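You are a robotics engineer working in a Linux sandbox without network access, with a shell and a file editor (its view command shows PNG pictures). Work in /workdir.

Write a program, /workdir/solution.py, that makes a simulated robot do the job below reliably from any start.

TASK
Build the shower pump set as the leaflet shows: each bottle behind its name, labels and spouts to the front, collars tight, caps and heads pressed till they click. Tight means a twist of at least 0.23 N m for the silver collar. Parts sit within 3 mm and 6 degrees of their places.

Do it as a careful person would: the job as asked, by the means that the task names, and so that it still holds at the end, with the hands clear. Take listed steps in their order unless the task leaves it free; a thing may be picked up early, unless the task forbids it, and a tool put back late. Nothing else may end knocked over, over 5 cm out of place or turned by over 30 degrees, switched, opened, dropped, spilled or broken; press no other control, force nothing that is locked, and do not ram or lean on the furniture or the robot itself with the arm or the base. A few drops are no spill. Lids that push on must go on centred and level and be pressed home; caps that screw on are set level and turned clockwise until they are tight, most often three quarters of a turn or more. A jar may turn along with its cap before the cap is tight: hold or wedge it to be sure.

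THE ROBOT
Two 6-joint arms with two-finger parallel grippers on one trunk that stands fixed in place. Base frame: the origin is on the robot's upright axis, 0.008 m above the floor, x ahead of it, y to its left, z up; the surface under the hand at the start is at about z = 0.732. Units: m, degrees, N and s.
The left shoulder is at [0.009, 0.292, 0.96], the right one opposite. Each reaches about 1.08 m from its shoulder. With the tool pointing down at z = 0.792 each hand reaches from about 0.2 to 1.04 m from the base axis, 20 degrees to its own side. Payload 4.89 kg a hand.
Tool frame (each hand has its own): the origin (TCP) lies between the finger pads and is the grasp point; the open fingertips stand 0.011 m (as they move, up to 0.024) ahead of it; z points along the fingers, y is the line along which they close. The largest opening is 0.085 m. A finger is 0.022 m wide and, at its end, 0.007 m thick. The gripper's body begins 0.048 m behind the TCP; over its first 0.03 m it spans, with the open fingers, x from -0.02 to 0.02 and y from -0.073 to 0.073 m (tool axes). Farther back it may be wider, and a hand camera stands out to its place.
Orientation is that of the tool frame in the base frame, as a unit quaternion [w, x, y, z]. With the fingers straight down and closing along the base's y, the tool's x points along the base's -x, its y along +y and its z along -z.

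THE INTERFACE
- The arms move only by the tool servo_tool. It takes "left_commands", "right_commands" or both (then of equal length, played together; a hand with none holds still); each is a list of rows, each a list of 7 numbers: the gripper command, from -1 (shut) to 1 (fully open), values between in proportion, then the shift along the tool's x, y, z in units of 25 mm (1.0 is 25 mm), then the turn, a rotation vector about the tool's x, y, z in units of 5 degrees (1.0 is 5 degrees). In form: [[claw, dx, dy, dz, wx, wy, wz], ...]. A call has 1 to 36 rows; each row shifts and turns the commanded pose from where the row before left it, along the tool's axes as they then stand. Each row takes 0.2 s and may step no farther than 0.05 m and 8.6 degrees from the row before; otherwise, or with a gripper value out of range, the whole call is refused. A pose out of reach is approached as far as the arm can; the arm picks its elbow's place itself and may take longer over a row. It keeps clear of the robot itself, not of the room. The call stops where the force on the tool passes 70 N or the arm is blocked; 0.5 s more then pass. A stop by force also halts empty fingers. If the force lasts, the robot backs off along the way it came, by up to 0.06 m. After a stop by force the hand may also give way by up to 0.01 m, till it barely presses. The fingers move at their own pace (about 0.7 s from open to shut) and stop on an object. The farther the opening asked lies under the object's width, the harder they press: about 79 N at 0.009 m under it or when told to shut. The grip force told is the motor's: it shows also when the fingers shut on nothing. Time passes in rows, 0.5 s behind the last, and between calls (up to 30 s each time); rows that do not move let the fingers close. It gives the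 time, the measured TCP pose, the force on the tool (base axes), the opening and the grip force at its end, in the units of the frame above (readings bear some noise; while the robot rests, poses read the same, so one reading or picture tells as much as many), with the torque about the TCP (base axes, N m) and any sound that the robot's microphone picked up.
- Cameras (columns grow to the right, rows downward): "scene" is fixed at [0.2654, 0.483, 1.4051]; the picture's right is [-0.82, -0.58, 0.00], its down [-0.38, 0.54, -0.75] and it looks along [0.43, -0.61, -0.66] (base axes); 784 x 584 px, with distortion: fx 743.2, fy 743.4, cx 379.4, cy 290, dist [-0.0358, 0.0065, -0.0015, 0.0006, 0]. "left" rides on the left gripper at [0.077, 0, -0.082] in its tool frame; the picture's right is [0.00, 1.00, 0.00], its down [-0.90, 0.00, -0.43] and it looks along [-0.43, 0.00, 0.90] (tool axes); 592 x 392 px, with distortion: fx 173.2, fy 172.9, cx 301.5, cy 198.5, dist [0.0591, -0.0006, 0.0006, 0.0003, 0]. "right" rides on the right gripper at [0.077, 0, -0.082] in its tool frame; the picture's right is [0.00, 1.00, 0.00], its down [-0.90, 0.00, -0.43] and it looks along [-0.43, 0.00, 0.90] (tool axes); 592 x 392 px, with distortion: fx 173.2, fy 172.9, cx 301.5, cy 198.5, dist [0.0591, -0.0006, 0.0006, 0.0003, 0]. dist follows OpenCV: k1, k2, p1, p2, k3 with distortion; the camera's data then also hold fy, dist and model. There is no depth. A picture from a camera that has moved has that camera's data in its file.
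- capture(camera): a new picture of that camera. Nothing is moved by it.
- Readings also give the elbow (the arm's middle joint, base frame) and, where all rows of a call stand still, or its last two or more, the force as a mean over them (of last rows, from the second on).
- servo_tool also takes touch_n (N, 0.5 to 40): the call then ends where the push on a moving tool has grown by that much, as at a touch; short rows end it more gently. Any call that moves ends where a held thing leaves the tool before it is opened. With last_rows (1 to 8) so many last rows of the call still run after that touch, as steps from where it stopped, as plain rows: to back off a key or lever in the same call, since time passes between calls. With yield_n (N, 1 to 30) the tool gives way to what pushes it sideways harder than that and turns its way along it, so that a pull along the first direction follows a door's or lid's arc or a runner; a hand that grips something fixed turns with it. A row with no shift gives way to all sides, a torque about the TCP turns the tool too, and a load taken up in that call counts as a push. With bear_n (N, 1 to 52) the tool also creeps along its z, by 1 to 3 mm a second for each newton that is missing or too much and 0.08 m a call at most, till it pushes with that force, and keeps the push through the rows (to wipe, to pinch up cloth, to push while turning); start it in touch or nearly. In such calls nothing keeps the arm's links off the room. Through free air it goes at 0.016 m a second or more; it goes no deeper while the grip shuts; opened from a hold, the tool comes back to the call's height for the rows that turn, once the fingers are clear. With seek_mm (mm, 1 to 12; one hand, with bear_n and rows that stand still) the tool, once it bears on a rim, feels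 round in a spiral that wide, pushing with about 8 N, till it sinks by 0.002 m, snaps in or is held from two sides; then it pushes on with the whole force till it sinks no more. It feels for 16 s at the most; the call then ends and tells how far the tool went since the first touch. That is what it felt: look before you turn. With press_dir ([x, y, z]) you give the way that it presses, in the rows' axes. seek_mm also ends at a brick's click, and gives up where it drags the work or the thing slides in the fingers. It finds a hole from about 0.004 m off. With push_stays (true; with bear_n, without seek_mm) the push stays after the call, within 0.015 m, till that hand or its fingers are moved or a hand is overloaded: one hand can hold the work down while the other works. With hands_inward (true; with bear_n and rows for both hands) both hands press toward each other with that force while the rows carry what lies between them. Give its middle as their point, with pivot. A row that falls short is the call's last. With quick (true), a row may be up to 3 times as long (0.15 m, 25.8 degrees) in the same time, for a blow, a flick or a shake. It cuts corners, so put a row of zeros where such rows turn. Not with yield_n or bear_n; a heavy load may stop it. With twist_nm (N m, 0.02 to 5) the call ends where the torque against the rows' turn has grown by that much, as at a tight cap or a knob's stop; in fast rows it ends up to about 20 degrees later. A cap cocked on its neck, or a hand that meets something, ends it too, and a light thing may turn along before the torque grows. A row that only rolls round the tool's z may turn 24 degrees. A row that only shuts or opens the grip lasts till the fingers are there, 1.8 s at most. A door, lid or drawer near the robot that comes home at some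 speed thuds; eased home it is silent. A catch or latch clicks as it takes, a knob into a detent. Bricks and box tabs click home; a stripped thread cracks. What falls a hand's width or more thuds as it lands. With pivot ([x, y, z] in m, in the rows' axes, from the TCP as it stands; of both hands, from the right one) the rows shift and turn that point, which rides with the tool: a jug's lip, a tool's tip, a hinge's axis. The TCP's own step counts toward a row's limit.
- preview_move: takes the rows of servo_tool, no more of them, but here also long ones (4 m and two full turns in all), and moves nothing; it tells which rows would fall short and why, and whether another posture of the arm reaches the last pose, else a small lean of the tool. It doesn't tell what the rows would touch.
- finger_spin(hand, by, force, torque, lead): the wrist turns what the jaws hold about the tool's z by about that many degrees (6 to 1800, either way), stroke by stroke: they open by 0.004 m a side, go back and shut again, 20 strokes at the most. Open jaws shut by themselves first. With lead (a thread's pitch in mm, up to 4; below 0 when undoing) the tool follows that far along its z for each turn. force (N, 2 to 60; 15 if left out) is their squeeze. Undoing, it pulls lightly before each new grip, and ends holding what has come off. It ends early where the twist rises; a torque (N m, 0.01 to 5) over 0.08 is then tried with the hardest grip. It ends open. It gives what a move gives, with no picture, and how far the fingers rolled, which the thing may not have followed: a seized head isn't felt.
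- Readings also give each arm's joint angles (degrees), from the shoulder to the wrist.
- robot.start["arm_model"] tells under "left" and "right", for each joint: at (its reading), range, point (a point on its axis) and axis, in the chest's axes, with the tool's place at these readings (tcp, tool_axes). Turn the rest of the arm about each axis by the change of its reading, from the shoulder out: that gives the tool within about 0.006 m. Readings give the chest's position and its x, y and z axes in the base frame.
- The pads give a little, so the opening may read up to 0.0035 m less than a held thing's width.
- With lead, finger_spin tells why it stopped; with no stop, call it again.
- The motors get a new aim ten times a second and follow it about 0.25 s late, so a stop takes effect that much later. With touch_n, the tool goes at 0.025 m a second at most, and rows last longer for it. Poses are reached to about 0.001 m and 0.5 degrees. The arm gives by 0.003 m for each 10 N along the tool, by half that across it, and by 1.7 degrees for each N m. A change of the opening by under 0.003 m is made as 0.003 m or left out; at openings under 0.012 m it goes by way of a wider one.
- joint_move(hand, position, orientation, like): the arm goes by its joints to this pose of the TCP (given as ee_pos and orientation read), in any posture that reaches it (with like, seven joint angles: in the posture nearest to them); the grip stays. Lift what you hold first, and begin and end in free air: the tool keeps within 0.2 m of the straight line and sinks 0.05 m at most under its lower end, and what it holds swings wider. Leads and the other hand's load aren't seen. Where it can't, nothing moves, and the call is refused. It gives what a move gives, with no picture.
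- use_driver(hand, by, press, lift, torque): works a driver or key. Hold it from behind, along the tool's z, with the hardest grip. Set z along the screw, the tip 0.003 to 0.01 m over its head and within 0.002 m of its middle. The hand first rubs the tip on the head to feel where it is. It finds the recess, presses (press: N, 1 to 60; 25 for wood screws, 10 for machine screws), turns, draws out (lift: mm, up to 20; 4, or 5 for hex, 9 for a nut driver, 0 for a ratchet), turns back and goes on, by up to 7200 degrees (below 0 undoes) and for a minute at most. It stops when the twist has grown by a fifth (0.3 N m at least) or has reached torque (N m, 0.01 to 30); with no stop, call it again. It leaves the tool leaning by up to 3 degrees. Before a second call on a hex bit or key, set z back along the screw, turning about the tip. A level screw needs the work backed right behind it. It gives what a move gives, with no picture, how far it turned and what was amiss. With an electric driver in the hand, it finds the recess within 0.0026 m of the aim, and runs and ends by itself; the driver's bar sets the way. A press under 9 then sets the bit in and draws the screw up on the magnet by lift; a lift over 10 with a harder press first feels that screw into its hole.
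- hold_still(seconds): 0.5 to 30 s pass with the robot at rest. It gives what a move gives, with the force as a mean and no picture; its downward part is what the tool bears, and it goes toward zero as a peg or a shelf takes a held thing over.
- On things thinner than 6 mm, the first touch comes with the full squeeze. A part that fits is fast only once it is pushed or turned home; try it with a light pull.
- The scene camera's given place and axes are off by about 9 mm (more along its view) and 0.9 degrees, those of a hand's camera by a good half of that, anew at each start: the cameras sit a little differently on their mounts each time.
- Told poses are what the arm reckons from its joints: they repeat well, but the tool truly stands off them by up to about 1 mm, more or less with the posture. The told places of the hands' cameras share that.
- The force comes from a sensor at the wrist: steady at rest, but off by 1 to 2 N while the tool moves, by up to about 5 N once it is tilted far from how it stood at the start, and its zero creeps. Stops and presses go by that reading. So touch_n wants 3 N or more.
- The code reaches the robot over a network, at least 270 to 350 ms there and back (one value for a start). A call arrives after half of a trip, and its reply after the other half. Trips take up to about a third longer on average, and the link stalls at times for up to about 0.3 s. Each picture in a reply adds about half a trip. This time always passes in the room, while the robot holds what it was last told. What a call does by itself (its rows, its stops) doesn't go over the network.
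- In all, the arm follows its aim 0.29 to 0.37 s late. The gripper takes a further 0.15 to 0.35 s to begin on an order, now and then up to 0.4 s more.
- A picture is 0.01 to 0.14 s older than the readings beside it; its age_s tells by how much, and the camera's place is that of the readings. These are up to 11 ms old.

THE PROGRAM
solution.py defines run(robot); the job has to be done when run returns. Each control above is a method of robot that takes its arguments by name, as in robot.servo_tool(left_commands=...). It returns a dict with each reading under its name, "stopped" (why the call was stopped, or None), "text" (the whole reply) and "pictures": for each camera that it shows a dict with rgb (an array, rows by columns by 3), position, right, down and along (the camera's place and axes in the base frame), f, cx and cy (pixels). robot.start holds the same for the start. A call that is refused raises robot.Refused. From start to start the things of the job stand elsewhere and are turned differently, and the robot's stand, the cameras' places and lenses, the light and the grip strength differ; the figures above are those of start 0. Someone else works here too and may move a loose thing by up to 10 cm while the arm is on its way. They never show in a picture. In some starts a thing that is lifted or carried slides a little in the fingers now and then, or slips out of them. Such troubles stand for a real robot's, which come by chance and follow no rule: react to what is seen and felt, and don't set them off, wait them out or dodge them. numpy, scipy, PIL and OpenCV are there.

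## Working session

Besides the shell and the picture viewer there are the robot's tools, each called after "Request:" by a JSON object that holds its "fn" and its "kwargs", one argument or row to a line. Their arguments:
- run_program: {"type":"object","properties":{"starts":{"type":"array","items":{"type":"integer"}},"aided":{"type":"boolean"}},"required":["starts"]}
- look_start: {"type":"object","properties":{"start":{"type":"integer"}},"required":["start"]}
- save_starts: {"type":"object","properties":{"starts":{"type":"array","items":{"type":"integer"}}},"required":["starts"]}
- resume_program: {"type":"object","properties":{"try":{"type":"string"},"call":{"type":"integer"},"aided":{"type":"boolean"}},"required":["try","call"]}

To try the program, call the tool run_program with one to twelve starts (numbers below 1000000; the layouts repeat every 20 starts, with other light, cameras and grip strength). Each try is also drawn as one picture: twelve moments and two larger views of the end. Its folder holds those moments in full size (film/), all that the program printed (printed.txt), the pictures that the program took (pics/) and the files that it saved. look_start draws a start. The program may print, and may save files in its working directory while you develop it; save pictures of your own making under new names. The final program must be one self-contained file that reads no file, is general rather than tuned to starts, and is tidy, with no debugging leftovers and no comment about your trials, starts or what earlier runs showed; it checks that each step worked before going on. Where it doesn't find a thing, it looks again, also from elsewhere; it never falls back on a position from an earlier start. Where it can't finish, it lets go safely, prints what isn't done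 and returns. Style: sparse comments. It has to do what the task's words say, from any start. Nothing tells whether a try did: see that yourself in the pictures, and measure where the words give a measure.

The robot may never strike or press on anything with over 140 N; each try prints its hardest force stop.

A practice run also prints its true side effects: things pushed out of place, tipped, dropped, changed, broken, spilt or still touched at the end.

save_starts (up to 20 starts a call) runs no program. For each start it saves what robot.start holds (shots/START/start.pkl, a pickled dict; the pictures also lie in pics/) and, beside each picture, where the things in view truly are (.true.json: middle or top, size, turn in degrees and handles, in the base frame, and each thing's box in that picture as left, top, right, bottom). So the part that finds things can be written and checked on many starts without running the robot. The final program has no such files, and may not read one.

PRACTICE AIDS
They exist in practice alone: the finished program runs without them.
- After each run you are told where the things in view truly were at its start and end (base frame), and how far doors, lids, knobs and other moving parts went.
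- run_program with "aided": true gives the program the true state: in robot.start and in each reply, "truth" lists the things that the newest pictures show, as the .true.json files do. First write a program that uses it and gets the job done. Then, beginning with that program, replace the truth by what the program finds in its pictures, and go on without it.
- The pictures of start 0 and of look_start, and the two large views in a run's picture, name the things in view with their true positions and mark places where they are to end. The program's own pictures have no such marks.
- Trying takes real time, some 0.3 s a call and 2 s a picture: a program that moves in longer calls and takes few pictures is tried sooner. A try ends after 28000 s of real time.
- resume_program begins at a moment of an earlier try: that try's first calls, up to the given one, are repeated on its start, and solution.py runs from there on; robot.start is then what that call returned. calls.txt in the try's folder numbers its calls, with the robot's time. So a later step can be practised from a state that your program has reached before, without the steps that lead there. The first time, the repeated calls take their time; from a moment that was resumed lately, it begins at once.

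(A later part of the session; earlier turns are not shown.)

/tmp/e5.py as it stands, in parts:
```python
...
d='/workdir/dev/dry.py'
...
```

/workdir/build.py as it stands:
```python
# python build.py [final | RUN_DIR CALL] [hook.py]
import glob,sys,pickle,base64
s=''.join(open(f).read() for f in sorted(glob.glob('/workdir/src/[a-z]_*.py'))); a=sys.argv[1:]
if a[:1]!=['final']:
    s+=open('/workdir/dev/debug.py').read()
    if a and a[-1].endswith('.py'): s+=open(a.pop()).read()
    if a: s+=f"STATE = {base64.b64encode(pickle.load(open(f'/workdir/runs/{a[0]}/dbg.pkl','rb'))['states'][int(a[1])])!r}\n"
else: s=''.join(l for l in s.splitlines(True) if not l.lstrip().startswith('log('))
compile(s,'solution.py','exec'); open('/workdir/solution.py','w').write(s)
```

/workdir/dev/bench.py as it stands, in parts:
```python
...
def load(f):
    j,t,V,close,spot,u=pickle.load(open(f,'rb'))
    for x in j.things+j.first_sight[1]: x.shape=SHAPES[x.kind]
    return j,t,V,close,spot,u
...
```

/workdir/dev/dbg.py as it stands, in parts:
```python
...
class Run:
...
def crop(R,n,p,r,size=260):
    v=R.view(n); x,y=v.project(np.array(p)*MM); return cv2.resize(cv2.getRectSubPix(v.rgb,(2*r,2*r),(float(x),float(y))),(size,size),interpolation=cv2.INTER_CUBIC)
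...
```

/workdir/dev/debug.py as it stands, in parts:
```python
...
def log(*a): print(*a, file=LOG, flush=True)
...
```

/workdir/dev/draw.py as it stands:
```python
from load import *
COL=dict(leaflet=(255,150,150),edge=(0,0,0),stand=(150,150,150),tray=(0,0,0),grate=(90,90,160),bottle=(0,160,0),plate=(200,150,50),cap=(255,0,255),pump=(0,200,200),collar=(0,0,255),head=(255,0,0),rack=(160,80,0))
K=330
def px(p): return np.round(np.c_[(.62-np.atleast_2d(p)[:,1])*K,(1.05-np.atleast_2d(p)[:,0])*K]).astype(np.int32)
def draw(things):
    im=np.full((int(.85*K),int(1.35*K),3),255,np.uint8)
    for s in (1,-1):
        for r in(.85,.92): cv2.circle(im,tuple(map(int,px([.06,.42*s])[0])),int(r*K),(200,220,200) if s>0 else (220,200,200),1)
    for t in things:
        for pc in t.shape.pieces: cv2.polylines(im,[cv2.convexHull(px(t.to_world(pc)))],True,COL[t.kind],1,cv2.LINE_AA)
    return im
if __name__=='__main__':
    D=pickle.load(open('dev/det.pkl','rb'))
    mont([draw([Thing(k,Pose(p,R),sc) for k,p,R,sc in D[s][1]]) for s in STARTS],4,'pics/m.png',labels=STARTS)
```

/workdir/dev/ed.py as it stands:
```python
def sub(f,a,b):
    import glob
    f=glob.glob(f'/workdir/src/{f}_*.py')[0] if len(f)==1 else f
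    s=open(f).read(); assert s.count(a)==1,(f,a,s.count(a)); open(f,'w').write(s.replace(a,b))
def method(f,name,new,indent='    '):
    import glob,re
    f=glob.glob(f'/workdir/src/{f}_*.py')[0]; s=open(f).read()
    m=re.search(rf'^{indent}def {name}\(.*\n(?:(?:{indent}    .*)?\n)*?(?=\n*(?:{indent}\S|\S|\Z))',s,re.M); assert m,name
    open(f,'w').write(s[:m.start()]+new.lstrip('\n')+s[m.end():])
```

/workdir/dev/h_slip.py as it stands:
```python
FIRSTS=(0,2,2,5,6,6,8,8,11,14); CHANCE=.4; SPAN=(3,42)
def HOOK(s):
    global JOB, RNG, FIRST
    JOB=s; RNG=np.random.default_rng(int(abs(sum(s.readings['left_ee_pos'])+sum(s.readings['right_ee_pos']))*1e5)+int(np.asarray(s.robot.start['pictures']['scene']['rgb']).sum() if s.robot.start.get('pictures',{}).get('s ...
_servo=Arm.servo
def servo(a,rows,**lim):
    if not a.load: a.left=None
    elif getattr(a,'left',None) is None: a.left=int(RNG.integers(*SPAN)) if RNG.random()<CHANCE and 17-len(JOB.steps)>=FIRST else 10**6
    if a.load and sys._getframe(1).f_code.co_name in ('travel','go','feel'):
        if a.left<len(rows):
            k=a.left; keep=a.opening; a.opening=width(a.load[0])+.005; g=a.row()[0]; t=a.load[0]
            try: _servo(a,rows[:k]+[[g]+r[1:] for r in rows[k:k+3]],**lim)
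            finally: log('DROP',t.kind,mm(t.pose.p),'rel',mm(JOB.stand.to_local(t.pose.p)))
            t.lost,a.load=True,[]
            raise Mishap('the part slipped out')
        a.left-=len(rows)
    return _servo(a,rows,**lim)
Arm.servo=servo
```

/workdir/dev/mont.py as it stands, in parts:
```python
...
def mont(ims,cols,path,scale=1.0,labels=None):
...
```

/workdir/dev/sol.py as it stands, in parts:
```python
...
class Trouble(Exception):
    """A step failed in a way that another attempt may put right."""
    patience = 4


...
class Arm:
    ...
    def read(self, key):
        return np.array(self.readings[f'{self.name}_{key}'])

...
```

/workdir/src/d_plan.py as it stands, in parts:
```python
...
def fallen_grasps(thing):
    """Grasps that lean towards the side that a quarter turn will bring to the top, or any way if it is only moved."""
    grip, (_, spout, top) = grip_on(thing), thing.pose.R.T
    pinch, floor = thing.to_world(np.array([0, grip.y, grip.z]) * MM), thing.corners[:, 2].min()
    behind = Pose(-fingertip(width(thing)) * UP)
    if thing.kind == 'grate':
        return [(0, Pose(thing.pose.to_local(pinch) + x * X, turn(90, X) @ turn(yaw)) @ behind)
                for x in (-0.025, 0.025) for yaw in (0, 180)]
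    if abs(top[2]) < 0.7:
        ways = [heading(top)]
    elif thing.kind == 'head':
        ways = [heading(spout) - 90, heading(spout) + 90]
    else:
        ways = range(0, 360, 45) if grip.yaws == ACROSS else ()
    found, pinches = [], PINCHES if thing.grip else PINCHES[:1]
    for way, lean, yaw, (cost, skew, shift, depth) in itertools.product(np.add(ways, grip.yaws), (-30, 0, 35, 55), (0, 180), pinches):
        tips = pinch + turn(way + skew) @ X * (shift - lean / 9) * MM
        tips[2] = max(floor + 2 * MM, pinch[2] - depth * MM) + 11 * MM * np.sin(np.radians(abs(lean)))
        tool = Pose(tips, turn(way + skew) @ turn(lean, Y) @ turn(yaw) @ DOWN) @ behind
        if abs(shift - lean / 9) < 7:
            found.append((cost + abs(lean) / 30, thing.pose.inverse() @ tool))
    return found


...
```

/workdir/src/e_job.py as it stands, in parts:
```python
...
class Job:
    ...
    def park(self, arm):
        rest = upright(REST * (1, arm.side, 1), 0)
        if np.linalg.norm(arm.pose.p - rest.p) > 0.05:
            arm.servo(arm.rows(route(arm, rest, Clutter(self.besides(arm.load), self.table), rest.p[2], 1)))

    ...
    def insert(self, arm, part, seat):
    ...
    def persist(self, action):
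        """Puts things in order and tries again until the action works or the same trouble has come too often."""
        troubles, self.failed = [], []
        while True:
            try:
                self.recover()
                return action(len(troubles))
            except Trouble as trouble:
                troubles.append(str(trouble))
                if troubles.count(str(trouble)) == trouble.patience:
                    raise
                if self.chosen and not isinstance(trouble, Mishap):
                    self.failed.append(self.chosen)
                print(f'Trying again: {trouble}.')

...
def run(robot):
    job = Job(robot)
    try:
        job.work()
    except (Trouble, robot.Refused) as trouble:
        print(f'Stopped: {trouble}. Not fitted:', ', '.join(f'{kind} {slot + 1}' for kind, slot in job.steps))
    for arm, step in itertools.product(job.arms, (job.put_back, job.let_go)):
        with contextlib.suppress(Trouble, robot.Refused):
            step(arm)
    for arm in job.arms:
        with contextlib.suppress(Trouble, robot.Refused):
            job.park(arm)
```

```bash
cd /workdir && cat > /tmp/e.py <<'E'
import sys; sys.path.insert(0,'dev')
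from ed import *
sub('e',"""            except Trouble as trouble:
                troubles.append(str(trouble))
                if troubles.count(str(trouble)) == trouble.patience:
                    raise
                if self.chosen and not isinstance(trouble, Mishap):
""","""            except (Trouble, self.robot.Refused) as trouble:
                troubles.append(str(trouble))
                by_chance = isinstance(trouble, Mishap)
                if troubles.count(str(trouble)) == (20 if by_chance else 4):
                    raise
                if self.chosen and not by_chance:
""")
sub('c','''right."""
    patience = 4
''','''right."""
''')
sub('c','''moved."""
    patience = 20
''','''moved."""
''')
sub('e',"""    except (Trouble, robot.Refused) as trouble:
        print(f'Stopped: {trouble}. Not fitted:', ', '.join(f'{kind} {slot + 1}' for kind, slot in job.steps))
    for arm, step in itertools.product(job.arms, (job.put_back, job.let_go)):
        with contextlib.suppress(Trouble, robot.Refused):
            step(arm)
    for arm in job.arms:
        with contextlib.suppress(Trouble, robot.Refused):
            job.park(arm)
""","""    except (Trouble, robot.Refused) as trouble:
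        print(f'Stopped: {trouble}.')
    finally:
        if job.steps:
            print('Not fitted:', ', '.join(f'{kind} {slot + 1}' for kind, slot in job.steps))
        for step, arm in itertools.product((job.put_back, job.let_go, job.park), job.arms):
            with contextlib.suppress(Trouble, robot.Refused):
                step(arm)
""")
E
python /tmp/e.py && python - <<'E'
s=open('/workdir/dev/h_slip.py').read()
s=s.replace("FIRSTS=(0,2,2,5,6,6,8,8,11,14); CHANCE=.4; SPAN=(3,42)","FIRSTS=(0,); CHANCE=dict(stand=.2,tray=.4,grate=.4,bottle=.35,plate=.7); SPAN=(6,26); DROPS=[]")
s=s.replace("log('FIRST',FIRST)","log('FIRST',FIRST); s.steps[6:]=[]; s.straighten=lambda *_: None")
s=s.replace("RNG.random()<CHANCE and","RNG.random()<CHANCE.get(a.load[0].kind,0) and DROPS.count(a.load[0].kind)<2 and")
s=s.replace("k=a.left; keep","DROPS.append(a.load[0].kind); k=a.left; keep")
open('/workdir/dev/h_big.py','w').write(s)
E
diff dev/h_slip.py dev/h_big.py; python build.py dev/h_big.py; OMP_NUM_THREADS=1 python dev/dry.py 0 3 7 2>&1 | tail -5; python build.py dev/h_big.py
```

```text
1c1
< FIRSTS=(0,2,2,5,6,6,8,8,11,14); CHANCE=.4; SPAN=(3,42)
---
> FIRSTS=(0,); CHANCE=dict(stand=.2,tray=.4,grate=.4,bottle=.35,plate=.7); SPAN=(6,26); DROPS=[]
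4c4
<     JOB=s; RNG=np.random.default_rng(int(abs(sum(s.readings['left_ee_pos'])+sum(s.readings['right_ee_pos']))*1e5)+int(np.asarray(s.robot.start['pictures']['scene']['rgb']).sum() if s.robot.start.get('pictures',{}).get('scene') else 0)); FIRST=RNG.choice(FIRSTS); log('FIRST',FIRST)
---
>     JOB=s; RNG=np.random.default_rng(int(abs(sum(s.readings['left_ee_pos'])+sum(s.readings['right_ee_pos']))*1e5)+int(np.asarray(s.robot.start['pictures']['scene']['rgb']).sum() if s.robot.start.get('pictures',{}).get('scene') else 0)); FIRST=RNG.choice(FIRSTS); log('FIRST',FIRST); s.steps[6:]=[]; s.straighten=lambda *_: None
8c8
<     elif getattr(a,'left',None) is None: a.left=int(RNG.integers(*SPAN)) if RNG.random()<CHANCE and 17-len(JOB.steps)>=FIRST else 10**6
---
>     elif getattr(a,'left',None) is None: a.left=int(RNG.integers(*SPAN)) if RNG.random()<CHANCE.get(a.load[0].kind,0) and DROPS.count(a.load[0].kind)<2 and 17-len(JOB.steps)>=FIRST else 10**6
11c11
<             k=a.left; keep=a.opening; a.opening=width(a.load[0])+.005; g=a.row()[0]; t=a.load[0]
---
>             DROPS.append(a.load[0].kind); k=a.left; keep=a.opening; a.opening=width(a.load[0])+.005; g=a.row()[0]; t=a.load[0]
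    return self._map_async(func, iterable, mapstar, chunksize).get()
           ~~~~~~~~~~~~~~~~~~~~~~~~~~~~~~~~~~~~~~~~~~~~~~~~~~~~~~~^^
    raise self._value
KeyError: 0
```

```bash
cd /workdir && OMP_NUM_THREADS=1 python dev/dry.py 20 23 2>&1 | tail -3 | cut -c1-200; python build.py dev/h_big.py; tail -17 solution.py | head -3 | cut -c1-100
```

```text
20 traL graL staL botL botL botL plaL capL capR pumR pumR pumR colL colL colL heaR heaR heaR | sim 758s calls 258 cpu 24
23 traL graL staL botL botL botL plaL capR capL pumR10 pumR20 pumR20 colL colL colL heaL heaL heaL | sim 922s calls 282 cpu 27
def HOOK(s):
    global JOB, RNG, FIRST
    JOB=s; RNG=np.random.default_rng(int(abs(sum(s.readings['left_ee_pos'])+sum(s.readings['right_ee
```

Request:
{"fn": "run_program", "kwargs": {
  "starts": [128,129,130,131,132,133,134,135,120,121,122,123],
  "aided": true
}}

```text
start 128: the program ran to its end; ended at 808 s after 294 calls; force stops 0; side effects: none; picture: runs/033_start128/film.png
truly, at the start (base frame, m): pump stand middle [0.74, -0.079, 0.795], turned -97.0 degrees; black drip tray middle [0.55, -0.096, 0.739], turned 18.0 degrees; drip grate middle [0.42, -0.229, 0.742], turned 2.0 degrees; shampoo refill bottle middle [0.799, 0.263, 0.79], turned -80.0 degrees; white pump middle [0.747, -0.274, 0.817], turned -96.0 degrees; conditioner refill bottle middle [0.747, 0.084, 0.79], turned -6.0 degrees; white pump middle [0.742, -0.317, 0.817], turned -96.0 degrees; body wash refill bottle middle [0.83, 0.186, 0.79], turned 166.0 degrees; white pump middle [0.738, -0.36, 0.817], turned -96.0 degrees; bamboo top plate middle [0.604, 0.149, 0.735], turned -102.0 degrees; silver collar middle [0.681, 0.089, 0.738], turned -84.0 degrees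; black pump head middle [0.573, -0.195, 0.74], turned -124.0 degrees; silver collar middle [0.769, 0.186, 0.738], turned -27.0 degrees; black pump head middle [0.65, -0.245, 0.74], turned -57.0 degrees; silver collar middle [0.694, 0.218, 0.738], turned 57.0 degrees; black pump head middle [0.63, -0.378, 0.74], turned -176.0 degrees
truly, at the end (base frame, m): pump stand middle [0.441, 0.005, 0.795], turned -97.0 degrees; black drip tray middle [0.407, 0.009, 0.752], turned 83.0 degrees; drip grate middle [0.408, 0.01, 0.759], turned 83.0 degrees; shampoo refill bottle middle [0.48, 0.059, 0.803], turned -97.0 degrees; white pump middle [0.747, -0.274, 0.817], turned -96.0 degrees; conditioner refill bottle middle [0.473, 0.001, 0.803], turned -97.0 degrees; white pump middle [0.742, -0.317, 0.817], turned -96.0 degrees; body wash refill bottle middle [0.466, -0.058, 0.803], turned -97.0 degrees; white pump middle [0.738, -0.36, 0.817], turned -96.0 degrees; bamboo top plate middle [0.559, 0.089, 0.779], turned 179.0 degrees; silver collar middle [0.716, 0.053, 0.738], turned -65.0 degrees; black pump head middle [0.573, -0.195, 0.74], turned -124.0 degrees; silver collar middle [0.769, 0.186, 0.738], turned -27.0 degrees; black pump head middle [0.65, -0.245, 0.74], turned -57.0 degrees; silver collar middle [0.694, 0.218, 0.738], turned 57.0 degrees; black pump head middle [0.63, -0.378, 0.74], turned -176.0 degrees
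@42 ('grate', 0) Trying again: the part slipped out.
@108 ('bottle', 1) Trying again: the part slipped out.
@189 ('plate', 0) Trying again: the part slipped out.
Trying again: the plate was not found.
Trying again: the plate was not found.
Trying again: the plate was not found.
Stopped: the plate was not found.
Not fitted: plate 1

start 129: the program ran to its end; ended at 960 s after 305 calls; force stops 0; side effects: none; picture: runs/033_start129/film.png
truly, at the start (base frame, m): pump stand middle [0.697, -0.039, 0.807], turned -137.0 degrees; black drip tray middle [0.497, -0.081, 0.752], turned -79.0 degrees; drip grate middle [0.419, -0.268, 0.755], turned -35.0 degrees; shampoo refill bottle middle [0.679, 0.336, 0.802], turned -178.0 degrees; white pump middle [0.769, -0.249, 0.828], turned -66.0 degrees; conditioner refill bottle middle [0.777, 0.152, 0.802], turned -69.0 degrees; white pump middle [0.786, -0.288, 0.828], turned -66.0 degrees; body wash refill bottle middle [0.695, 0.248, 0.802], turned -90.0 degrees; white pump middle [0.803, -0.326, 0.828], turned -66.0 degrees; bamboo top plate middle [0.433, 0.191, 0.748], turned -151.0 degrees; silver collar middle [0.522, 0.066, 0.751], turned -75.0 degrees; black pump head middle [0.582, -0.226, 0.753], turned -117.0 degrees; silver collar middle [0.677, 0.123, 0.751], turned -71.0 degrees; black pump head middle [0.669, -0.286, 0.753], turned -91.0 degrees; silver collar middle [0.631, 0.215, 0.751], turned -110.0 degrees; black pump head middle [0.676, -0.349, 0.753], turned -135.0 degrees
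truly, at the end (base frame, m): pump stand middle [0.697, -0.04, 0.807], turned -137.0 degrees; black drip tray middle [0.675, -0.015, 0.765], turned -137.0 degrees; drip grate middle [0.674, -0.016, 0.772], turned -137.0 degrees; shampoo refill bottle middle [0.762, -0.023, 0.815], turned -136.0 degrees; white pump middle [0.769, -0.249, 0.828], turned -66.0 degrees; conditioner refill bottle middle [0.719, -0.063, 0.815], turned -135.0 degrees; white pump middle [0.786, -0.288, 0.828], turned -66.0 degrees; body wash refill bottle middle [0.676, -0.102, 0.815], turned -137.0 degrees; white pump middle [0.803, -0.326, 0.828], turned -66.0 degrees; bamboo top plate middle [0.72, -0.062, 0.855], turned 43.0 degrees; silver collar middle [0.522, 0.066, 0.751], turned -75.0 degrees; black pump head middle [0.582, -0.226, 0.753], turned -117.0 degrees; silver collar middle [0.677, 0.123, 0.751], turned -71.0 degrees; black pump head middle [0.669, -0.286, 0.753], turned -91.0 degrees; silver collar middle [0.631, 0.215, 0.751], turned -110.0 degrees; black pump head middle [0.676, -0.349, 0.753], turned -135.0 degrees
@43 ('grate', 0) Trying again: the part slipped out.
@63 ('grate', 0) Trying again: the grate has moved.
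@70 ('grate', 0) Trying again: the part slipped out.
@150 ('bottle', 1) Trying again: the part slipped out.
@242 ('plate', 0) Trying again: the part slipped out.
@271 ('plate', 0) Trying again: the part slipped out.

start 130: the program ran to its end; ended at 827 s after 258 calls; force stops 0; side effects: none; picture: runs/033_start130/film.png
truly, at the start (base frame, m): pump stand middle [0.837, -0.095, 0.816], turned -74.0 degrees; black drip tray middle [0.566, -0.099, 0.758], turned 154.0 degrees; drip grate middle [0.642, -0.281, 0.761], turned 81.0 degrees; shampoo refill bottle middle [0.879, 0.29, 0.81], turned -107.0 degrees; white pump middle [0.847, -0.31, 0.838], turned -87.0 degrees; conditioner refill bottle middle [0.855, 0.107, 0.81], turned -98.0 degrees; white pump middle [0.85, -0.355, 0.838], turned -87.0 degrees; body wash refill bottle middle [0.82, 0.191, 0.81], turned -108.0 degrees; white pump middle [0.853, -0.399, 0.838], turned -87.0 degrees; bamboo top plate middle [0.575, 0.118, 0.754], turned -21.0 degrees; silver collar middle [0.699, 0.001, 0.757], turned 68.0 degrees; black pump head middle [0.751, -0.268, 0.759], turned -92.0 degrees; silver collar middle [0.748, 0.13, 0.757], turned -87.0 degrees; black pump head middle [0.76, -0.318, 0.759], turned -89.0 degrees; silver collar middle [0.778, 0.255, 0.757], turned -80.0 degrees; black pump head middle [0.744, -0.392, 0.759], turned -73.0 degrees
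truly, at the end (base frame, m): pump stand middle [0.837, -0.095, 0.816], turned -74.0 degrees; black drip tray middle [0.803, -0.104, 0.771], turned -73.0 degrees; drip grate middle [0.743, -0.138, 0.761], turned 102.0 degrees; shampoo refill bottle middle [0.879, 0.29, 0.81], turned -107.0 degrees; white pump middle [0.847, -0.31, 0.838], turned -87.0 degrees; conditioner refill bottle middle [0.855, 0.107, 0.81], turned -98.0 degrees; white pump middle [0.85, -0.355, 0.838], turned -87.0 degrees; body wash refill bottle middle [0.82, 0.191, 0.81], turned -108.0 degrees; white pump middle [0.853, -0.399, 0.838], turned -87.0 degrees; bamboo top plate middle [0.575, 0.118, 0.754], turned -21.0 degrees; silver collar middle [0.699, 0.001, 0.757], turned 68.0 degrees; black pump head middle [0.751, -0.268, 0.759], turned -92.0 degrees; silver collar middle [0.748, 0.13, 0.757], turned -87.0 degrees; black pump head middle [0.76, -0.318, 0.759], turned -89.0 degrees; silver collar middle [0.778, 0.255, 0.757], turned -80.0 degrees; black pump head middle [0.744, -0.392, 0.759], turned -73.0 degrees
@30 ('tray', 0) Trying again: the part slipped out.
@49 ('tray', 0) Trying again: the part slipped out.
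@84 ('grate', 0) Trying again: the part slipped out.
@130 ('grate', 0) Trying again: the grate was not gripped.
@170 ('grate', 0) Trying again: the grate was not gripped.
@211 ('grate', 0) Trying again: the grate was not gripped.
@257 ('grate', 0) Stopped: the grate was not gripped.
Not fitted: grate 1, bottle 1, bottle 2, bottle 3, plate 1

start 131: the program ran to its end; ended at 483 s after 180 calls; force stops 0; side effects: none; picture: runs/033_start131/film.png
truly, at the start (base frame, m): pump stand middle [0.666, 0.028, 0.813], turned -87.0 degrees; black drip tray middle [0.793, 0.013, 0.754], turned -97.0 degrees; drip grate middle [0.47, -0.286, 0.758], turned 51.0 degrees; shampoo refill bottle middle [0.794, 0.416, 0.808], turned -58.0 degrees; white pump middle [0.729, -0.177, 0.836], turned -72.0 degrees; conditioner refill bottle middle [0.762, 0.248, 0.808], turned -61.0 degrees; white pump middle [0.743, -0.22, 0.836], turned -72.0 degrees; body wash refill bottle middle [0.683, 0.345, 0.808], turned -34.0 degrees; white pump middle [0.756, -0.263, 0.836], turned -72.0 degrees; bamboo top plate middle [0.405, 0.303, 0.751], turned 50.0 degrees; silver collar middle [0.665, 0.245, 0.754], turned -94.0 degrees; black pump head middle [0.492, -0.072, 0.756], turned -103.0 degrees; silver collar middle [0.549, 0.243, 0.754], turned -65.0 degrees; black pump head middle [0.623, -0.186, 0.756], turned -68.0 degrees; silver collar middle [0.58, 0.322, 0.754], turned -99.0 degrees; black pump head middle [0.528, -0.128, 0.756], turned -67.0 degrees
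truly, at the end (base frame, m): pump stand middle [0.666, 0.028, 0.813], turned -87.0 degrees; black drip tray middle [0.63, 0.026, 0.768], turned -86.0 degrees; drip grate middle [0.63, 0.025, 0.776], turned 93.0 degrees; shampoo refill bottle middle [0.695, 0.092, 0.822], turned -87.0 degrees; white pump middle [0.729, -0.177, 0.836], turned -72.0 degrees; conditioner refill bottle middle [0.699, 0.029, 0.822], turned -87.0 degrees; white pump middle [0.743, -0.22, 0.836], turned -72.0 degrees; body wash refill bottle middle [0.703, -0.032, 0.822], turned -87.0 degrees; white pump middle [0.756, -0.263, 0.836], turned -72.0 degrees; bamboo top plate middle [0.7, 0.03, 0.865], turned 93.0 degrees; silver collar middle [0.665, 0.245, 0.754], turned -94.0 degrees; black pump head middle [0.492, -0.072, 0.756], turned -103.0 degrees; silver collar middle [0.549, 0.243, 0.754], turned -65.0 degrees; black pump head middle [0.623, -0.186, 0.756], turned -68.0 degrees; silver collar middle [0.576, 0.321, 0.754], turned -98.0 degrees; black pump head middle [0.528, -0.128, 0.756], turned -67.0 degrees
@91 ('bottle', 2) Trying again: the part slipped out.

start 132: the program ran to its end; ended at 1013 s after 444 calls; force stops 0; side effects: none; picture: runs/033_start132/film.png
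truly, at the start (base frame, m): pump stand middle [0.766, -0.197, 0.802], turned 75.0 degrees; black drip tray middle [0.554, -0.218, 0.745], turned 53.0 degrees; drip grate middle [0.422, -0.416, 0.748], turned 41.0 degrees; shampoo refill bottle middle [0.85, 0.079, 0.796], turned -102.0 degrees; white pump middle [0.762, -0.417, 0.823], turned -111.0 degrees; conditioner refill bottle middle [0.743, -0.015, 0.796], turned -119.0 degrees; white pump middle [0.746, -0.457, 0.823], turned -111.0 degrees; body wash refill bottle middle [0.779, 0.076, 0.796], turned -104.0 degrees; white pump middle [0.73, -0.498, 0.823], turned -111.0 degrees; bamboo top plate middle [0.513, 0.166, 0.742], turned -109.0 degrees; silver collar middle [0.665, -0.048, 0.745], turned -62.0 degrees; black pump head middle [0.565, -0.344, 0.747], turned -82.0 degrees; silver collar middle [0.657, 0.028, 0.745], turned -98.0 degrees; black pump head middle [0.645, -0.387, 0.747], turned -93.0 degrees; silver collar middle [0.65, 0.132, 0.745], turned 14.0 degrees; black pump head middle [0.615, -0.474, 0.747], turned -81.0 degrees
truly, at the end (base frame, m): pump stand middle [0.515, -0.161, 0.802], turned 75.0 degrees; black drip tray middle [0.548, -0.169, 0.759], turned -105.0 degrees; drip grate middle [0.663, -0.24, 0.748], turned 78.0 degrees; shampoo refill bottle middle [0.85, 0.079, 0.796], turned -102.0 degrees; white pump middle [0.762, -0.417, 0.823], turned -111.0 degrees; conditioner refill bottle middle [0.743, -0.015, 0.796], turned -119.0 degrees; white pump middle [0.746, -0.457, 0.823], turned -111.0 degrees; body wash refill bottle middle [0.779, 0.076, 0.796], turned -104.0 degrees; white pump middle [0.73, -0.498, 0.823], turned -111.0 degrees; bamboo top plate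 middle [0.513, 0.166, 0.742], turned -109.0 degrees; silver collar middle [0.665, -0.048, 0.745], turned -62.0 degrees; black pump head middle [0.565, -0.344, 0.747], turned -82.0 degrees; silver collar middle [0.657, 0.028, 0.745], turned -98.0 degrees; black pump head middle [0.645, -0.387, 0.747], turned -93.0 degrees; silver collar middle [0.65, 0.132, 0.745], turned 14.0 degrees; black pump head middle [0.615, -0.474, 0.747], turned -81.0 degrees
@27 ('tray', 0) Trying again: the part slipped out.
@46 ('tray', 0) Trying again: the part slipped out.
@180 ('grate', 0) Trying again: the grate does not go into its seat.
@263 ('grate', 0) Trying again: the grate does not go into its seat.
@347 ('grate', 0) Trying again: the grate does not go into its seat.
@362 ('grate', 0) Trying again: the part slipped out.
@404 ('grate', 0) Trying again: the hand met something on its way to the grate.
@442 ('grate', 0) Trying again: no arm can bring the grate to its place.
@442 ('grate', 0) Trying again: no arm can bring the grate to its place.
@442 ('grate', 0) Trying again: no arm can bring the grate to its place.
@442 ('grate', 0) Stopped: no arm can bring the grate to its place.
Not fitted: grate 1, bottle 1, bottle 2, bottle 3, plate 1

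start 133: the program ran to its end; ended at 504 s after 187 calls; force stops 0; side effects: none; picture: runs/033_start133/film.png
truly, at the start (base frame, m): pump stand middle [0.746, -0.137, 0.8], turned -84.0 degrees; black drip tray middle [0.909, -0.163, 0.745], turned 90.0 degrees; drip grate middle [0.568, -0.389, 0.748], turned -169.0 degrees; shampoo refill bottle middle [0.864, 0.2, 0.795], turned -109.0 degrees; white pump middle [0.886, -0.34, 0.822], turned -103.0 degrees; conditioner refill bottle middle [0.773, 0.058, 0.795], turned -86.0 degrees; white pump middle [0.877, -0.381, 0.822], turned -103.0 degrees; body wash refill bottle middle [0.885, 0.004, 0.795], turned -78.0 degrees; white pump middle [0.867, -0.422, 0.822], turned -103.0 degrees; bamboo top plate middle [0.521, -0.04, 0.742], turned 72.0 degrees; silver collar middle [0.709, 0.046, 0.744], turned 30.0 degrees; black pump head middle [0.687, -0.301, 0.746], turned -125.0 degrees; silver collar middle [0.622, 0.051, 0.744], turned -81.0 degrees; black pump head middle [0.717, -0.368, 0.746], turned 94.0 degrees; silver collar middle [0.589, 0.115, 0.744], turned -62.0 degrees; black pump head middle [0.765, -0.314, 0.746], turned -82.0 degrees
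truly, at the end (base frame, m): pump stand middle [0.746, -0.137, 0.8], turned -84.0 degrees; black drip tray middle [0.711, -0.14, 0.758], turned 96.0 degrees; drip grate middle [0.712, -0.14, 0.765], turned 97.0 degrees; shampoo refill bottle middle [0.864, 0.2, 0.795], turned -109.0 degrees; white pump middle [0.886, -0.34, 0.822], turned -103.0 degrees; conditioner refill bottle middle [0.773, 0.058, 0.795], turned -86.0 degrees; white pump middle [0.877, -0.381, 0.822], turned -103.0 degrees; body wash refill bottle middle [0.885, 0.004, 0.795], turned -78.0 degrees; white pump middle [0.867, -0.422, 0.822], turned -103.0 degrees; bamboo top plate middle [0.521, -0.04, 0.742], turned 72.0 degrees; silver collar middle [0.709, 0.046, 0.744], turned 30.0 degrees; black pump head middle [0.687, -0.301, 0.746], turned -125.0 degrees; silver collar middle [0.622, 0.051, 0.744], turned -81.0 degrees; black pump head middle [0.717, -0.368, 0.746], turned 94.0 degrees; silver collar middle [0.589, 0.115, 0.744], turned -62.0 degrees; black pump head middle [0.765, -0.314, 0.746], turned -82.0 degrees
@62 ('bottle', 0) Trying again: the part slipped out.
@81 ('tray', 0) Trying again: the hand met something on its way to the tray.
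Trying again: the tray was not found.
Trying again: the tray was not found.
Trying again: the tray was not found.
Stopped: the tray was not found.
Not fitted: tray 1, grate 1, bottle 1, bottle 2, bottle 3, plate 1

start 134: the program ran to its end; ended at 1104 s after 346 calls; force stops 0; side effects: none; picture: runs/033_start134/film.png
truly, at the start (base frame, m): pump stand middle [0.872, -0.098, 0.81], turned 63.0 degrees; black drip tray middle [0.603, -0.185, 0.755], turned 86.0 degrees; drip grate middle [0.6, -0.387, 0.758], turned 77.0 degrees; shampoo refill bottle middle [0.968, 0.242, 0.805], turned 109.0 degrees; white pump middle [0.844, -0.326, 0.831], turned -78.0 degrees; conditioner refill bottle middle [0.844, 0.088, 0.805], turned -85.0 degrees; white pump middle [0.852, -0.367, 0.831], turned -78.0 degrees; body wash refill bottle middle [0.842, 0.201, 0.805], turned -137.0 degrees; white pump middle [0.861, -0.409, 0.831], turned -78.0 degrees; bamboo top plate middle [0.658, 0.035, 0.752], turned -77.0 degrees; silver collar middle [0.781, 0.084, 0.755], turned -83.0 degrees; black pump head middle [0.686, -0.123, 0.756], turned -118.0 degrees; silver collar middle [0.714, 0.186, 0.755], turned -102.0 degrees; black pump head middle [0.682, -0.243, 0.756], turned -69.0 degrees; silver collar middle [0.773, 0.232, 0.755], turned -119.0 degrees; black pump head middle [0.712, -0.331, 0.756], turned -61.0 degrees
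truly, at the end (base frame, m): pump stand middle [0.53, -0.25, 0.81], turned 63.0 degrees; black drip tray middle [0.562, -0.265, 0.768], turned -117.0 degrees; drip grate middle [0.561, -0.265, 0.775], turned -117.0 degrees; shampoo refill bottle middle [0.476, -0.288, 0.818], turned 63.0 degrees; white pump middle [0.844, -0.326, 0.831], turned -78.0 degrees; conditioner refill bottle middle [0.502, -0.235, 0.818], turned 64.0 degrees; white pump middle [0.852, -0.367, 0.831], turned -78.0 degrees; body wash refill bottle middle [0.528, -0.184, 0.818], turned 64.0 degrees; white pump middle [0.861, -0.409, 0.831], turned -78.0 degrees; bamboo top plate middle [0.502, -0.235, 0.859], turned 63.0 degrees; silver collar middle [0.781, 0.084, 0.755], turned -83.0 degrees; black pump head middle [0.686, -0.123, 0.756], turned -118.0 degrees; silver collar middle [0.714, 0.186, 0.755], turned -102.0 degrees; black pump head middle [0.63, -0.251, 0.756], turned -92.0 degrees; silver collar middle [0.773, 0.232, 0.755], turned -119.0 degrees; black pump head middle [0.712, -0.331, 0.756], turned -61.0 degrees
@27 ('tray', 0) Trying again: the part slipped out.
@108 ('bottle', 0) Trying again: the part slipped out.
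@209 ('bottle', 0) Trying again: the part slipped out.
@293 ('plate', 0) Trying again: the part slipped out.
@315 ('plate', 0) Trying again: the part slipped out.

start 135: the program ran to its end; ended at 865 s after 324 calls; force stops 0; side effects: none; picture: runs/033_start135/film.png
truly, at the start (base frame, m): pump stand middle [0.795, -0.164, 0.81], turned 79.0 degrees; black drip tray middle [0.549, -0.075, 0.748], turned 163.0 degrees; drip grate middle [0.499, -0.246, 0.752], turned 35.0 degrees; shampoo refill bottle middle [0.828, 0.204, 0.804], turned 77.0 degrees; white pump middle [0.783, -0.356, 0.834], turned -92.0 degrees; conditioner refill bottle middle [0.846, 0.022, 0.804], turned -121.0 degrees; white pump middle [0.782, -0.403, 0.834], turned -92.0 degrees; body wash refill bottle middle [0.825, 0.106, 0.804], turned -66.0 degrees; white pump middle [0.78, -0.45, 0.834], turned -92.0 degrees; bamboo top plate middle [0.461, 0.122, 0.745], turned -139.0 degrees; silver collar middle [0.724, 0.042, 0.748], turned 175.0 degrees; black pump head middle [0.636, -0.2, 0.75], turned -44.0 degrees; silver collar middle [0.622, 0.044, 0.748], turned -98.0 degrees; black pump head middle [0.685, -0.342, 0.75], turned -74.0 degrees; silver collar middle [0.624, 0.112, 0.748], turned -95.0 degrees; black pump head middle [0.533, -0.426, 0.75], turned -61.0 degrees
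truly, at the end (base frame, m): pump stand middle [0.515, -0.145, 0.81], turned 79.0 degrees; black drip tray middle [0.551, -0.153, 0.763], turned -101.0 degrees; drip grate middle [0.551, -0.152, 0.771], turned 79.0 degrees; shampoo refill bottle middle [0.468, -0.202, 0.819], turned 80.0 degrees; white pump middle [0.783, -0.356, 0.834], turned -92.0 degrees; conditioner refill bottle middle [0.479, -0.138, 0.819], turned 79.0 degrees; white pump middle [0.782, -0.403, 0.834], turned -92.0 degrees; body wash refill bottle middle [0.492, -0.075, 0.819], turned 81.0 degrees; white pump middle [0.78, -0.45, 0.834], turned -92.0 degrees; bamboo top plate middle [0.48, -0.139, 0.864], turned 79.0 degrees; silver collar middle [0.724, 0.042, 0.748], turned 175.0 degrees; black pump head middle [0.636, -0.2, 0.75], turned -44.0 degrees; silver collar middle [0.623, 0.042, 0.748], turned -98.0 degrees; black pump head middle [0.685, -0.342, 0.75], turned -74.0 degrees; silver collar middle [0.624, 0.112, 0.748], turned -95.0 degrees; black pump head middle [0.533, -0.426, 0.75], turned -61.0 degrees
@90 ('bottle', 0) Trying again: the part slipped out.
@115 ('bottle', 0) Trying again: the part slipped out.
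@266 ('plate', 0) Trying again: the part slipped out.
@292 ('plate', 0) Trying again: the part slipped out.

start 120: the program ran to its end; ended at 709 s after 245 calls; force stops 0; side effects: none; picture: runs/033_start120/film.png
truly, at the start (base frame, m): pump stand middle [0.683, -0.176, 0.8], turned -97.0 degrees; black drip tray middle [0.54, -0.152, 0.74], turned -97.0 degrees; drip grate middle [0.442, -0.187, 0.744], turned 110.0 degrees; shampoo refill bottle middle [0.758, 0.195, 0.795], turned -87.0 degrees; white pump middle [0.736, -0.392, 0.823], turned -115.0 degrees; conditioner refill bottle middle [0.761, -0.009, 0.795], turned -94.0 degrees; white pump middle [0.717, -0.434, 0.823], turned -115.0 degrees; body wash refill bottle middle [0.76, 0.1, 0.795], turned -128.0 degrees; white pump middle [0.698, -0.475, 0.823], turned -115.0 degrees; bamboo top plate middle [0.516, 0.093, 0.737], turned 120.0 degrees; silver collar middle [0.696, 0.015, 0.74], turned -84.0 degrees; black pump head middle [0.567, -0.339, 0.742], turned -56.0 degrees; silver collar middle [0.644, 0.051, 0.74], turned -96.0 degrees; black pump head middle [0.543, -0.393, 0.742], turned -89.0 degrees; silver collar middle [0.672, 0.119, 0.74], turned 11.0 degrees; black pump head middle [0.582, -0.473, 0.742], turned -129.0 degrees
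truly, at the end (base frame, m): pump stand middle [0.44, -0.174, 0.8], turned -96.0 degrees; black drip tray middle [0.404, -0.171, 0.755], turned 83.0 degrees; drip grate middle [0.405, -0.171, 0.762], turned -96.0 degrees; shampoo refill bottle middle [0.481, -0.116, 0.809], turned -96.0 degrees; white pump middle [0.736, -0.392, 0.823], turned -115.0 degrees; conditioner refill bottle middle [0.474, -0.178, 0.809], turned -97.0 degrees; white pump middle [0.717, -0.434, 0.823], turned -115.0 degrees; body wash refill bottle middle [0.466, -0.241, 0.809], turned -97.0 degrees; white pump middle [0.698, -0.475, 0.823], turned -115.0 degrees; bamboo top plate middle [0.474, -0.178, 0.852], turned 83.0 degrees; silver collar middle [0.696, 0.015, 0.74], turned -84.0 degrees; black pump head middle [0.567, -0.339, 0.742], turned -56.0 degrees; silver collar middle [0.644, 0.051, 0.74], turned -96.0 degrees; black pump head middle [0.543, -0.393, 0.742], turned -89.0 degrees; silver collar middle [0.672, 0.119, 0.74], turned 11.0 degrees; black pump head middle [0.582, -0.473, 0.742], turned -129.0 degrees
@27 ('tray', 0) Trying again: the part slipped out.
@50 ('tray', 0) Trying again: the tray was not gripped.
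@114 ('grate', 0) Trying again: the part slipped out.
@136 ('grate', 0) Trying again: the part slipped out.

start 121: the program ran to its end; ended at 572 s after 215 calls; force stops 0; side effects: none; picture: runs/033_start121/film.png
truly, at the start (base frame, m): pump stand middle [0.817, -0.067, 0.812], turned -76.0 degrees; black drip tray middle [0.649, 0.008, 0.754], turned 92.0 degrees; drip grate middle [0.645, -0.263, 0.757], turned -95.0 degrees; shampoo refill bottle middle [0.795, 0.324, 0.806], turned -120.0 degrees; white pump middle [0.912, -0.281, 0.834], turned -84.0 degrees; conditioner refill bottle middle [0.831, 0.137, 0.806], turned -77.0 degrees; white pump middle [0.917, -0.325, 0.834], turned -84.0 degrees; body wash refill bottle middle [0.832, 0.246, 0.806], turned -71.0 degrees; white pump middle [0.922, -0.369, 0.834], turned -84.0 degrees; bamboo top plate middle [0.92, 0.164, 0.75], turned 95.0 degrees; silver collar middle [0.753, 0.116, 0.753], turned -82.0 degrees; black pump head middle [0.82, -0.241, 0.755], turned -84.0 degrees; silver collar middle [0.667, 0.162, 0.753], turned -83.0 degrees; black pump head middle [0.726, -0.283, 0.755], turned -70.0 degrees; silver collar middle [0.621, 0.231, 0.753], turned 19.0 degrees; black pump head middle [0.767, -0.356, 0.755], turned -100.0 degrees
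truly, at the end (base frame, m): pump stand middle [0.635, -0.054, 0.812], turned -76.0 degrees; black drip tray middle [0.601, -0.062, 0.767], turned 104.0 degrees; drip grate middle [0.602, -0.063, 0.775], turned -76.0 degrees; shampoo refill bottle middle [0.652, 0.013, 0.82], turned -77.0 degrees; white pump middle [0.912, -0.281, 0.834], turned -84.0 degrees; conditioner refill bottle middle [0.667, -0.046, 0.82], turned -76.0 degrees; white pump middle [0.917, -0.325, 0.834], turned -84.0 degrees; body wash refill bottle middle [0.682, -0.106, 0.82], turned -76.0 degrees; white pump middle [0.922, -0.369, 0.834], turned -84.0 degrees; bamboo top plate middle [0.668, -0.047, 0.862], turned 104.0 degrees; silver collar middle [0.753, 0.116, 0.753], turned -82.0 degrees; black pump head middle [0.82, -0.241, 0.755], turned -84.0 degrees; silver collar middle [0.667, 0.162, 0.753], turned -83.0 degrees; black pump head middle [0.726, -0.283, 0.755], turned -70.0 degrees; silver collar middle [0.621, 0.231, 0.753], turned 19.0 degrees; black pump head middle [0.767, -0.356, 0.755], turned -100.0 degrees
@52 ('grate', 0) Trying again: the part slipped out.
@79 ('grate', 0) Trying again: the part slipped out.
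@186 ('plate', 0) Trying again: the part slipped out.

start 122: the program ran to its end; ended at 555 s after 191 calls; force stops 0; side effects: none; picture: runs/033_start122/film.png
truly, at the start (base frame, m): pump stand middle [0.783, 0.115, 0.821], turned 9.0 degrees; black drip tray middle [0.531, -0.15, 0.759], turned -155.0 degrees; drip grate middle [0.663, -0.327, 0.763], turned 5.0 degrees; shampoo refill bottle middle [0.831, 0.37, 0.815], turned -87.0 degrees; white pump middle [0.875, -0.096, 0.844], turned -81.0 degrees; conditioner refill bottle middle [0.809, 0.253, 0.815], turned -102.0 degrees; white pump middle [0.882, -0.143, 0.844], turned -81.0 degrees; body wash refill bottle middle [0.75, 0.354, 0.815], turned 31.0 degrees; white pump middle [0.89, -0.189, 0.844], turned -81.0 degrees; bamboo top plate middle [0.492, 0.15, 0.755], turned -134.0 degrees; silver collar middle [0.718, 0.268, 0.758], turned 142.0 degrees; black pump head middle [0.639, -0.036, 0.76], turned -117.0 degrees; silver collar middle [0.658, 0.295, 0.758], turned -168.0 degrees; black pump head middle [0.725, -0.122, 0.76], turned -59.0 degrees; silver collar middle [0.592, 0.32, 0.758], turned -102.0 degrees; black pump head middle [0.673, -0.24, 0.76], turned -100.0 degrees
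truly, at the end (base frame, m): pump stand middle [0.53, -0.207, 0.821], turned 84.0 degrees; black drip tray middle [0.567, -0.211, 0.774], turned 83.0 degrees; drip grate middle [0.567, -0.211, 0.781], turned 84.0 degrees; shampoo refill bottle middle [0.488, -0.267, 0.829], turned 84.0 degrees; white pump middle [0.875, -0.096, 0.844], turned -81.0 degrees; conditioner refill bottle middle [0.495, -0.203, 0.829], turned 85.0 degrees; white pump middle [0.882, -0.143, 0.844], turned -81.0 degrees; body wash refill bottle middle [0.502, -0.138, 0.829], turned 84.0 degrees; white pump middle [0.89, -0.189, 0.844], turned -81.0 degrees; bamboo top plate middle [0.494, -0.203, 0.874], turned 84.0 degrees; silver collar middle [0.718, 0.268, 0.758], turned 142.0 degrees; black pump head middle [0.639, -0.036, 0.76], turned -117.0 degrees; silver collar middle [0.658, 0.295, 0.758], turned -168.0 degrees; black pump head middle [0.725, -0.122, 0.76], turned -59.0 degrees; silver collar middle [0.592, 0.32, 0.758], turned -102.0 degrees; black pump head middle [0.673, -0.24, 0.76], turned -100.0 degrees
@26 ('tray', 0) Trying again: the part slipped out.
@162 ('plate', 0) Trying again: the part slipped out.

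start 123: the program ran to its end; ended at 824 s after 283 calls; force stops 0; side effects: none; picture: runs/033_start123/film.png
truly, at the start (base frame, m): pump stand middle [0.847, 0.115, 0.817], turned 96.0 degrees; black drip tray middle [0.535, 0.153, 0.755], turned 28.0 degrees; drip grate middle [0.592, -0.009, 0.758], turned -111.0 degrees; shampoo refill bottle middle [0.835, 0.487, 0.811], turned -96.0 degrees; white pump middle [0.882, -0.094, 0.84], turned -95.0 degrees; conditioner refill bottle middle [0.816, 0.297, 0.811], turned -139.0 degrees; white pump middle [0.878, -0.141, 0.84], turned -95.0 degrees; body wash refill bottle middle [0.808, 0.388, 0.811], turned 134.0 degrees; white pump middle [0.874, -0.188, 0.84], turned -95.0 degrees; bamboo top plate middle [0.577, 0.403, 0.751], turned 99.0 degrees; silver collar middle [0.707, 0.248, 0.754], turned -76.0 degrees; black pump head middle [0.73, 0.036, 0.756], turned -65.0 degrees; silver collar middle [0.663, 0.317, 0.754], turned -88.0 degrees; black pump head middle [0.746, -0.047, 0.756], turned -121.0 degrees; silver collar middle [0.694, 0.458, 0.754], turned -63.0 degrees; black pump head middle [0.677, -0.176, 0.756], turned -81.0 degrees
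truly, at the end (base frame, m): pump stand middle [0.591, 0.035, 0.817], turned 96.0 degrees; black drip tray middle [0.628, 0.039, 0.769], turned -84.0 degrees; drip grate middle [0.628, 0.039, 0.777], turned 96.0 degrees; shampoo refill bottle middle [0.563, -0.033, 0.825], turned 96.0 degrees; white pump middle [0.882, -0.094, 0.84], turned -95.0 degrees; conditioner refill bottle middle [0.556, 0.032, 0.825], turned 96.0 degrees; white pump middle [0.878, -0.141, 0.84], turned -95.0 degrees; body wash refill bottle middle [0.55, 0.097, 0.825], turned 96.0 degrees; white pump middle [0.874, -0.188, 0.84], turned -95.0 degrees; bamboo top plate middle [0.556, 0.032, 0.871], turned 96.0 degrees; silver collar middle [0.714, 0.254, 0.754], turned -78.0 degrees; black pump head middle [0.73, 0.036, 0.756], turned -65.0 degrees; silver collar middle [0.663, 0.317, 0.754], turned -88.0 degrees; black pump head middle [0.746, -0.047, 0.756], turned -121.0 degrees; silver collar middle [0.694, 0.458, 0.754], turned -63.0 degrees; black pump head middle [0.677, -0.176, 0.756], turned -81.0 degrees
@26 ('tray', 0) Trying again: the part slipped out.
@97 ('bottle', 0) Trying again: the part slipped out.
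@150 ('bottle', 1) Trying again: the part slipped out.
@236 ('plate', 0) Trying again: the part slipped out.
@255 ('plate', 0) Trying again: the part slipped out.
```

```bash
cd /workdir && for r in 128 130 132 133; do echo "-- $r"; grep -E "DROP|LOCATE" runs/033_start$r/log.txt | sed 's/ views.*\[\([0-9]*\),.* \([0-9]*\)\]/ v\1-\2/' | cut -c1-120 | awk 'NR<=14'; done; cat > /tmp/v.py <<'E'
import sys; sys.path.insert(0,'dev')
from dbg import *
ims=[];L=[]
for r,n0,p,rad,k in (('128',189,(559,89,779),110,(0,2)),('130',84,(743,-138,761),110,(3,5)),('132',46,(548,-169,759),130,(3,4)),('133',62,(711,-140,758),130,(1,3))):
    R=Run('033_start'+r); ns=[v['n'] for v in R.d['views'] if v['n']>n0]
    if r=='132':
        t=[u for u in R.d['truth'][ns[3]] if 'tray' in u['name']][0]; p=np.array(t['centre'])*1e3
    ims+=[crop(R,ns[i],p,rad,380) for i in k]; L+=[f'{r} {ns[i]}' for i in k]
mont(ims,4,'/workdir/pics/m.png',labels=L)
E
OMP_NUM_THREADS=1 python /tmp/v.py
```

```text
-- 128
DROP grate 625.5 -118.5 779.0 rel 56.2 -114.5 50.6
  LOCATE grate 0.79 at [ 589. -136.  728.] best 0.77 tilt 0 at [ 589. -136.  728.] v45-55
DROP bottle 639.4 28.7 765.2 rel -49.3 202.1 35.6
  LOCATE bottle 0.58 at [669.  33. 730.] best 0.58 tilt 0 at [669.  33. 730.] v110-120
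DROP plate 552.5 92.1 882.4 rel -103.8 104.0 158.1
-- 130
DROP tray 803.2 -104.9 783.3 rel 0.8 -36.2 33.6
  LOCATE tray 0.61 at [ 803. -104.  764.] best 0.65 tilt 0 at [ 804. -104.  764.] v32-42
DROP tray 803.2 -104.4 805.5 rel 0.1 -36.1 56.2
  LOCATE tray 0.67 at [ 803. -105.  764.] best 0.66 tilt 0 at [ 803. -104.  764.] v51-61
DROP grate 802.6 -104.0 798.1 rel -0.4 -36.5 49.1
  LOCATE grate 0.41 at [ 766. -133.  767.] best 0.43 tilt 123 at [ 766. -133.  767.] v86-96
  LOCATE grate 0.36 at [ 767. -132.  767.] best 0.44 tilt 123 at [ 766. -133.  767.] v86-102
  LOCATE grate 0.37 at [ 767. -133.  767.] best 0.37 tilt 123 at [ 766. -133.  767.] v133-143
  LOCATE grate 0.30 at [ 766. -133.  767.] best 0.31 tilt 123 at [ 766. -133.  767.] v173-183
  LOCATE grate 0.32 at [820. -95. 796.] best 0.37 tilt 108 at [ 744. -139.  763.] v213-223
  LOCATE grate 0.31 at [ 765. -133.  767.] best 0.37 tilt 108 at [ 744. -139.  763.] v213-229
-- 132
DROP tray 724.2 -209.3 885.2 rel -23.6 38.4 154.4
  LOCATE tray 0.63 at [ 609. -190.  737.] best 0.62 tilt 0 at [ 610. -190.  737.] v29-39
DROP tray 684.3 -195.7 792.5 rel -20.8 82.3 57.7
  LOCATE tray 0.40 at [ 652. -195.  737.] best 0.51 tilt 16 at [ 655. -196.  762.] v74-78
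DROP grate 762.1 -227.8 884.9 rel -32.4 -4.2 153.7
  LOCATE grate 0.55 at [ 669. -241.  755.] best 0.56 tilt 123 at [ 669. -241.  755.] v364-374
  LOCATE grate 0.46 at [ 657. -238.  751.] best 0.45 tilt 89 at [ 657. -238.  751.] v407-417
  LOCATE grate 0.32 at [ 908. -426.  764.] best 0.45 tilt 89 at [ 657. -238.  751.] v407-423
-- 133
DROP stand 746.9 -136.0 771.3 rel 0.0 0.0 0.0
  LOCATE stand 0.77 at [ 747. -137.  737.] best 0.76 tilt 0 at [ 746. -137.  737.] v64-74
```

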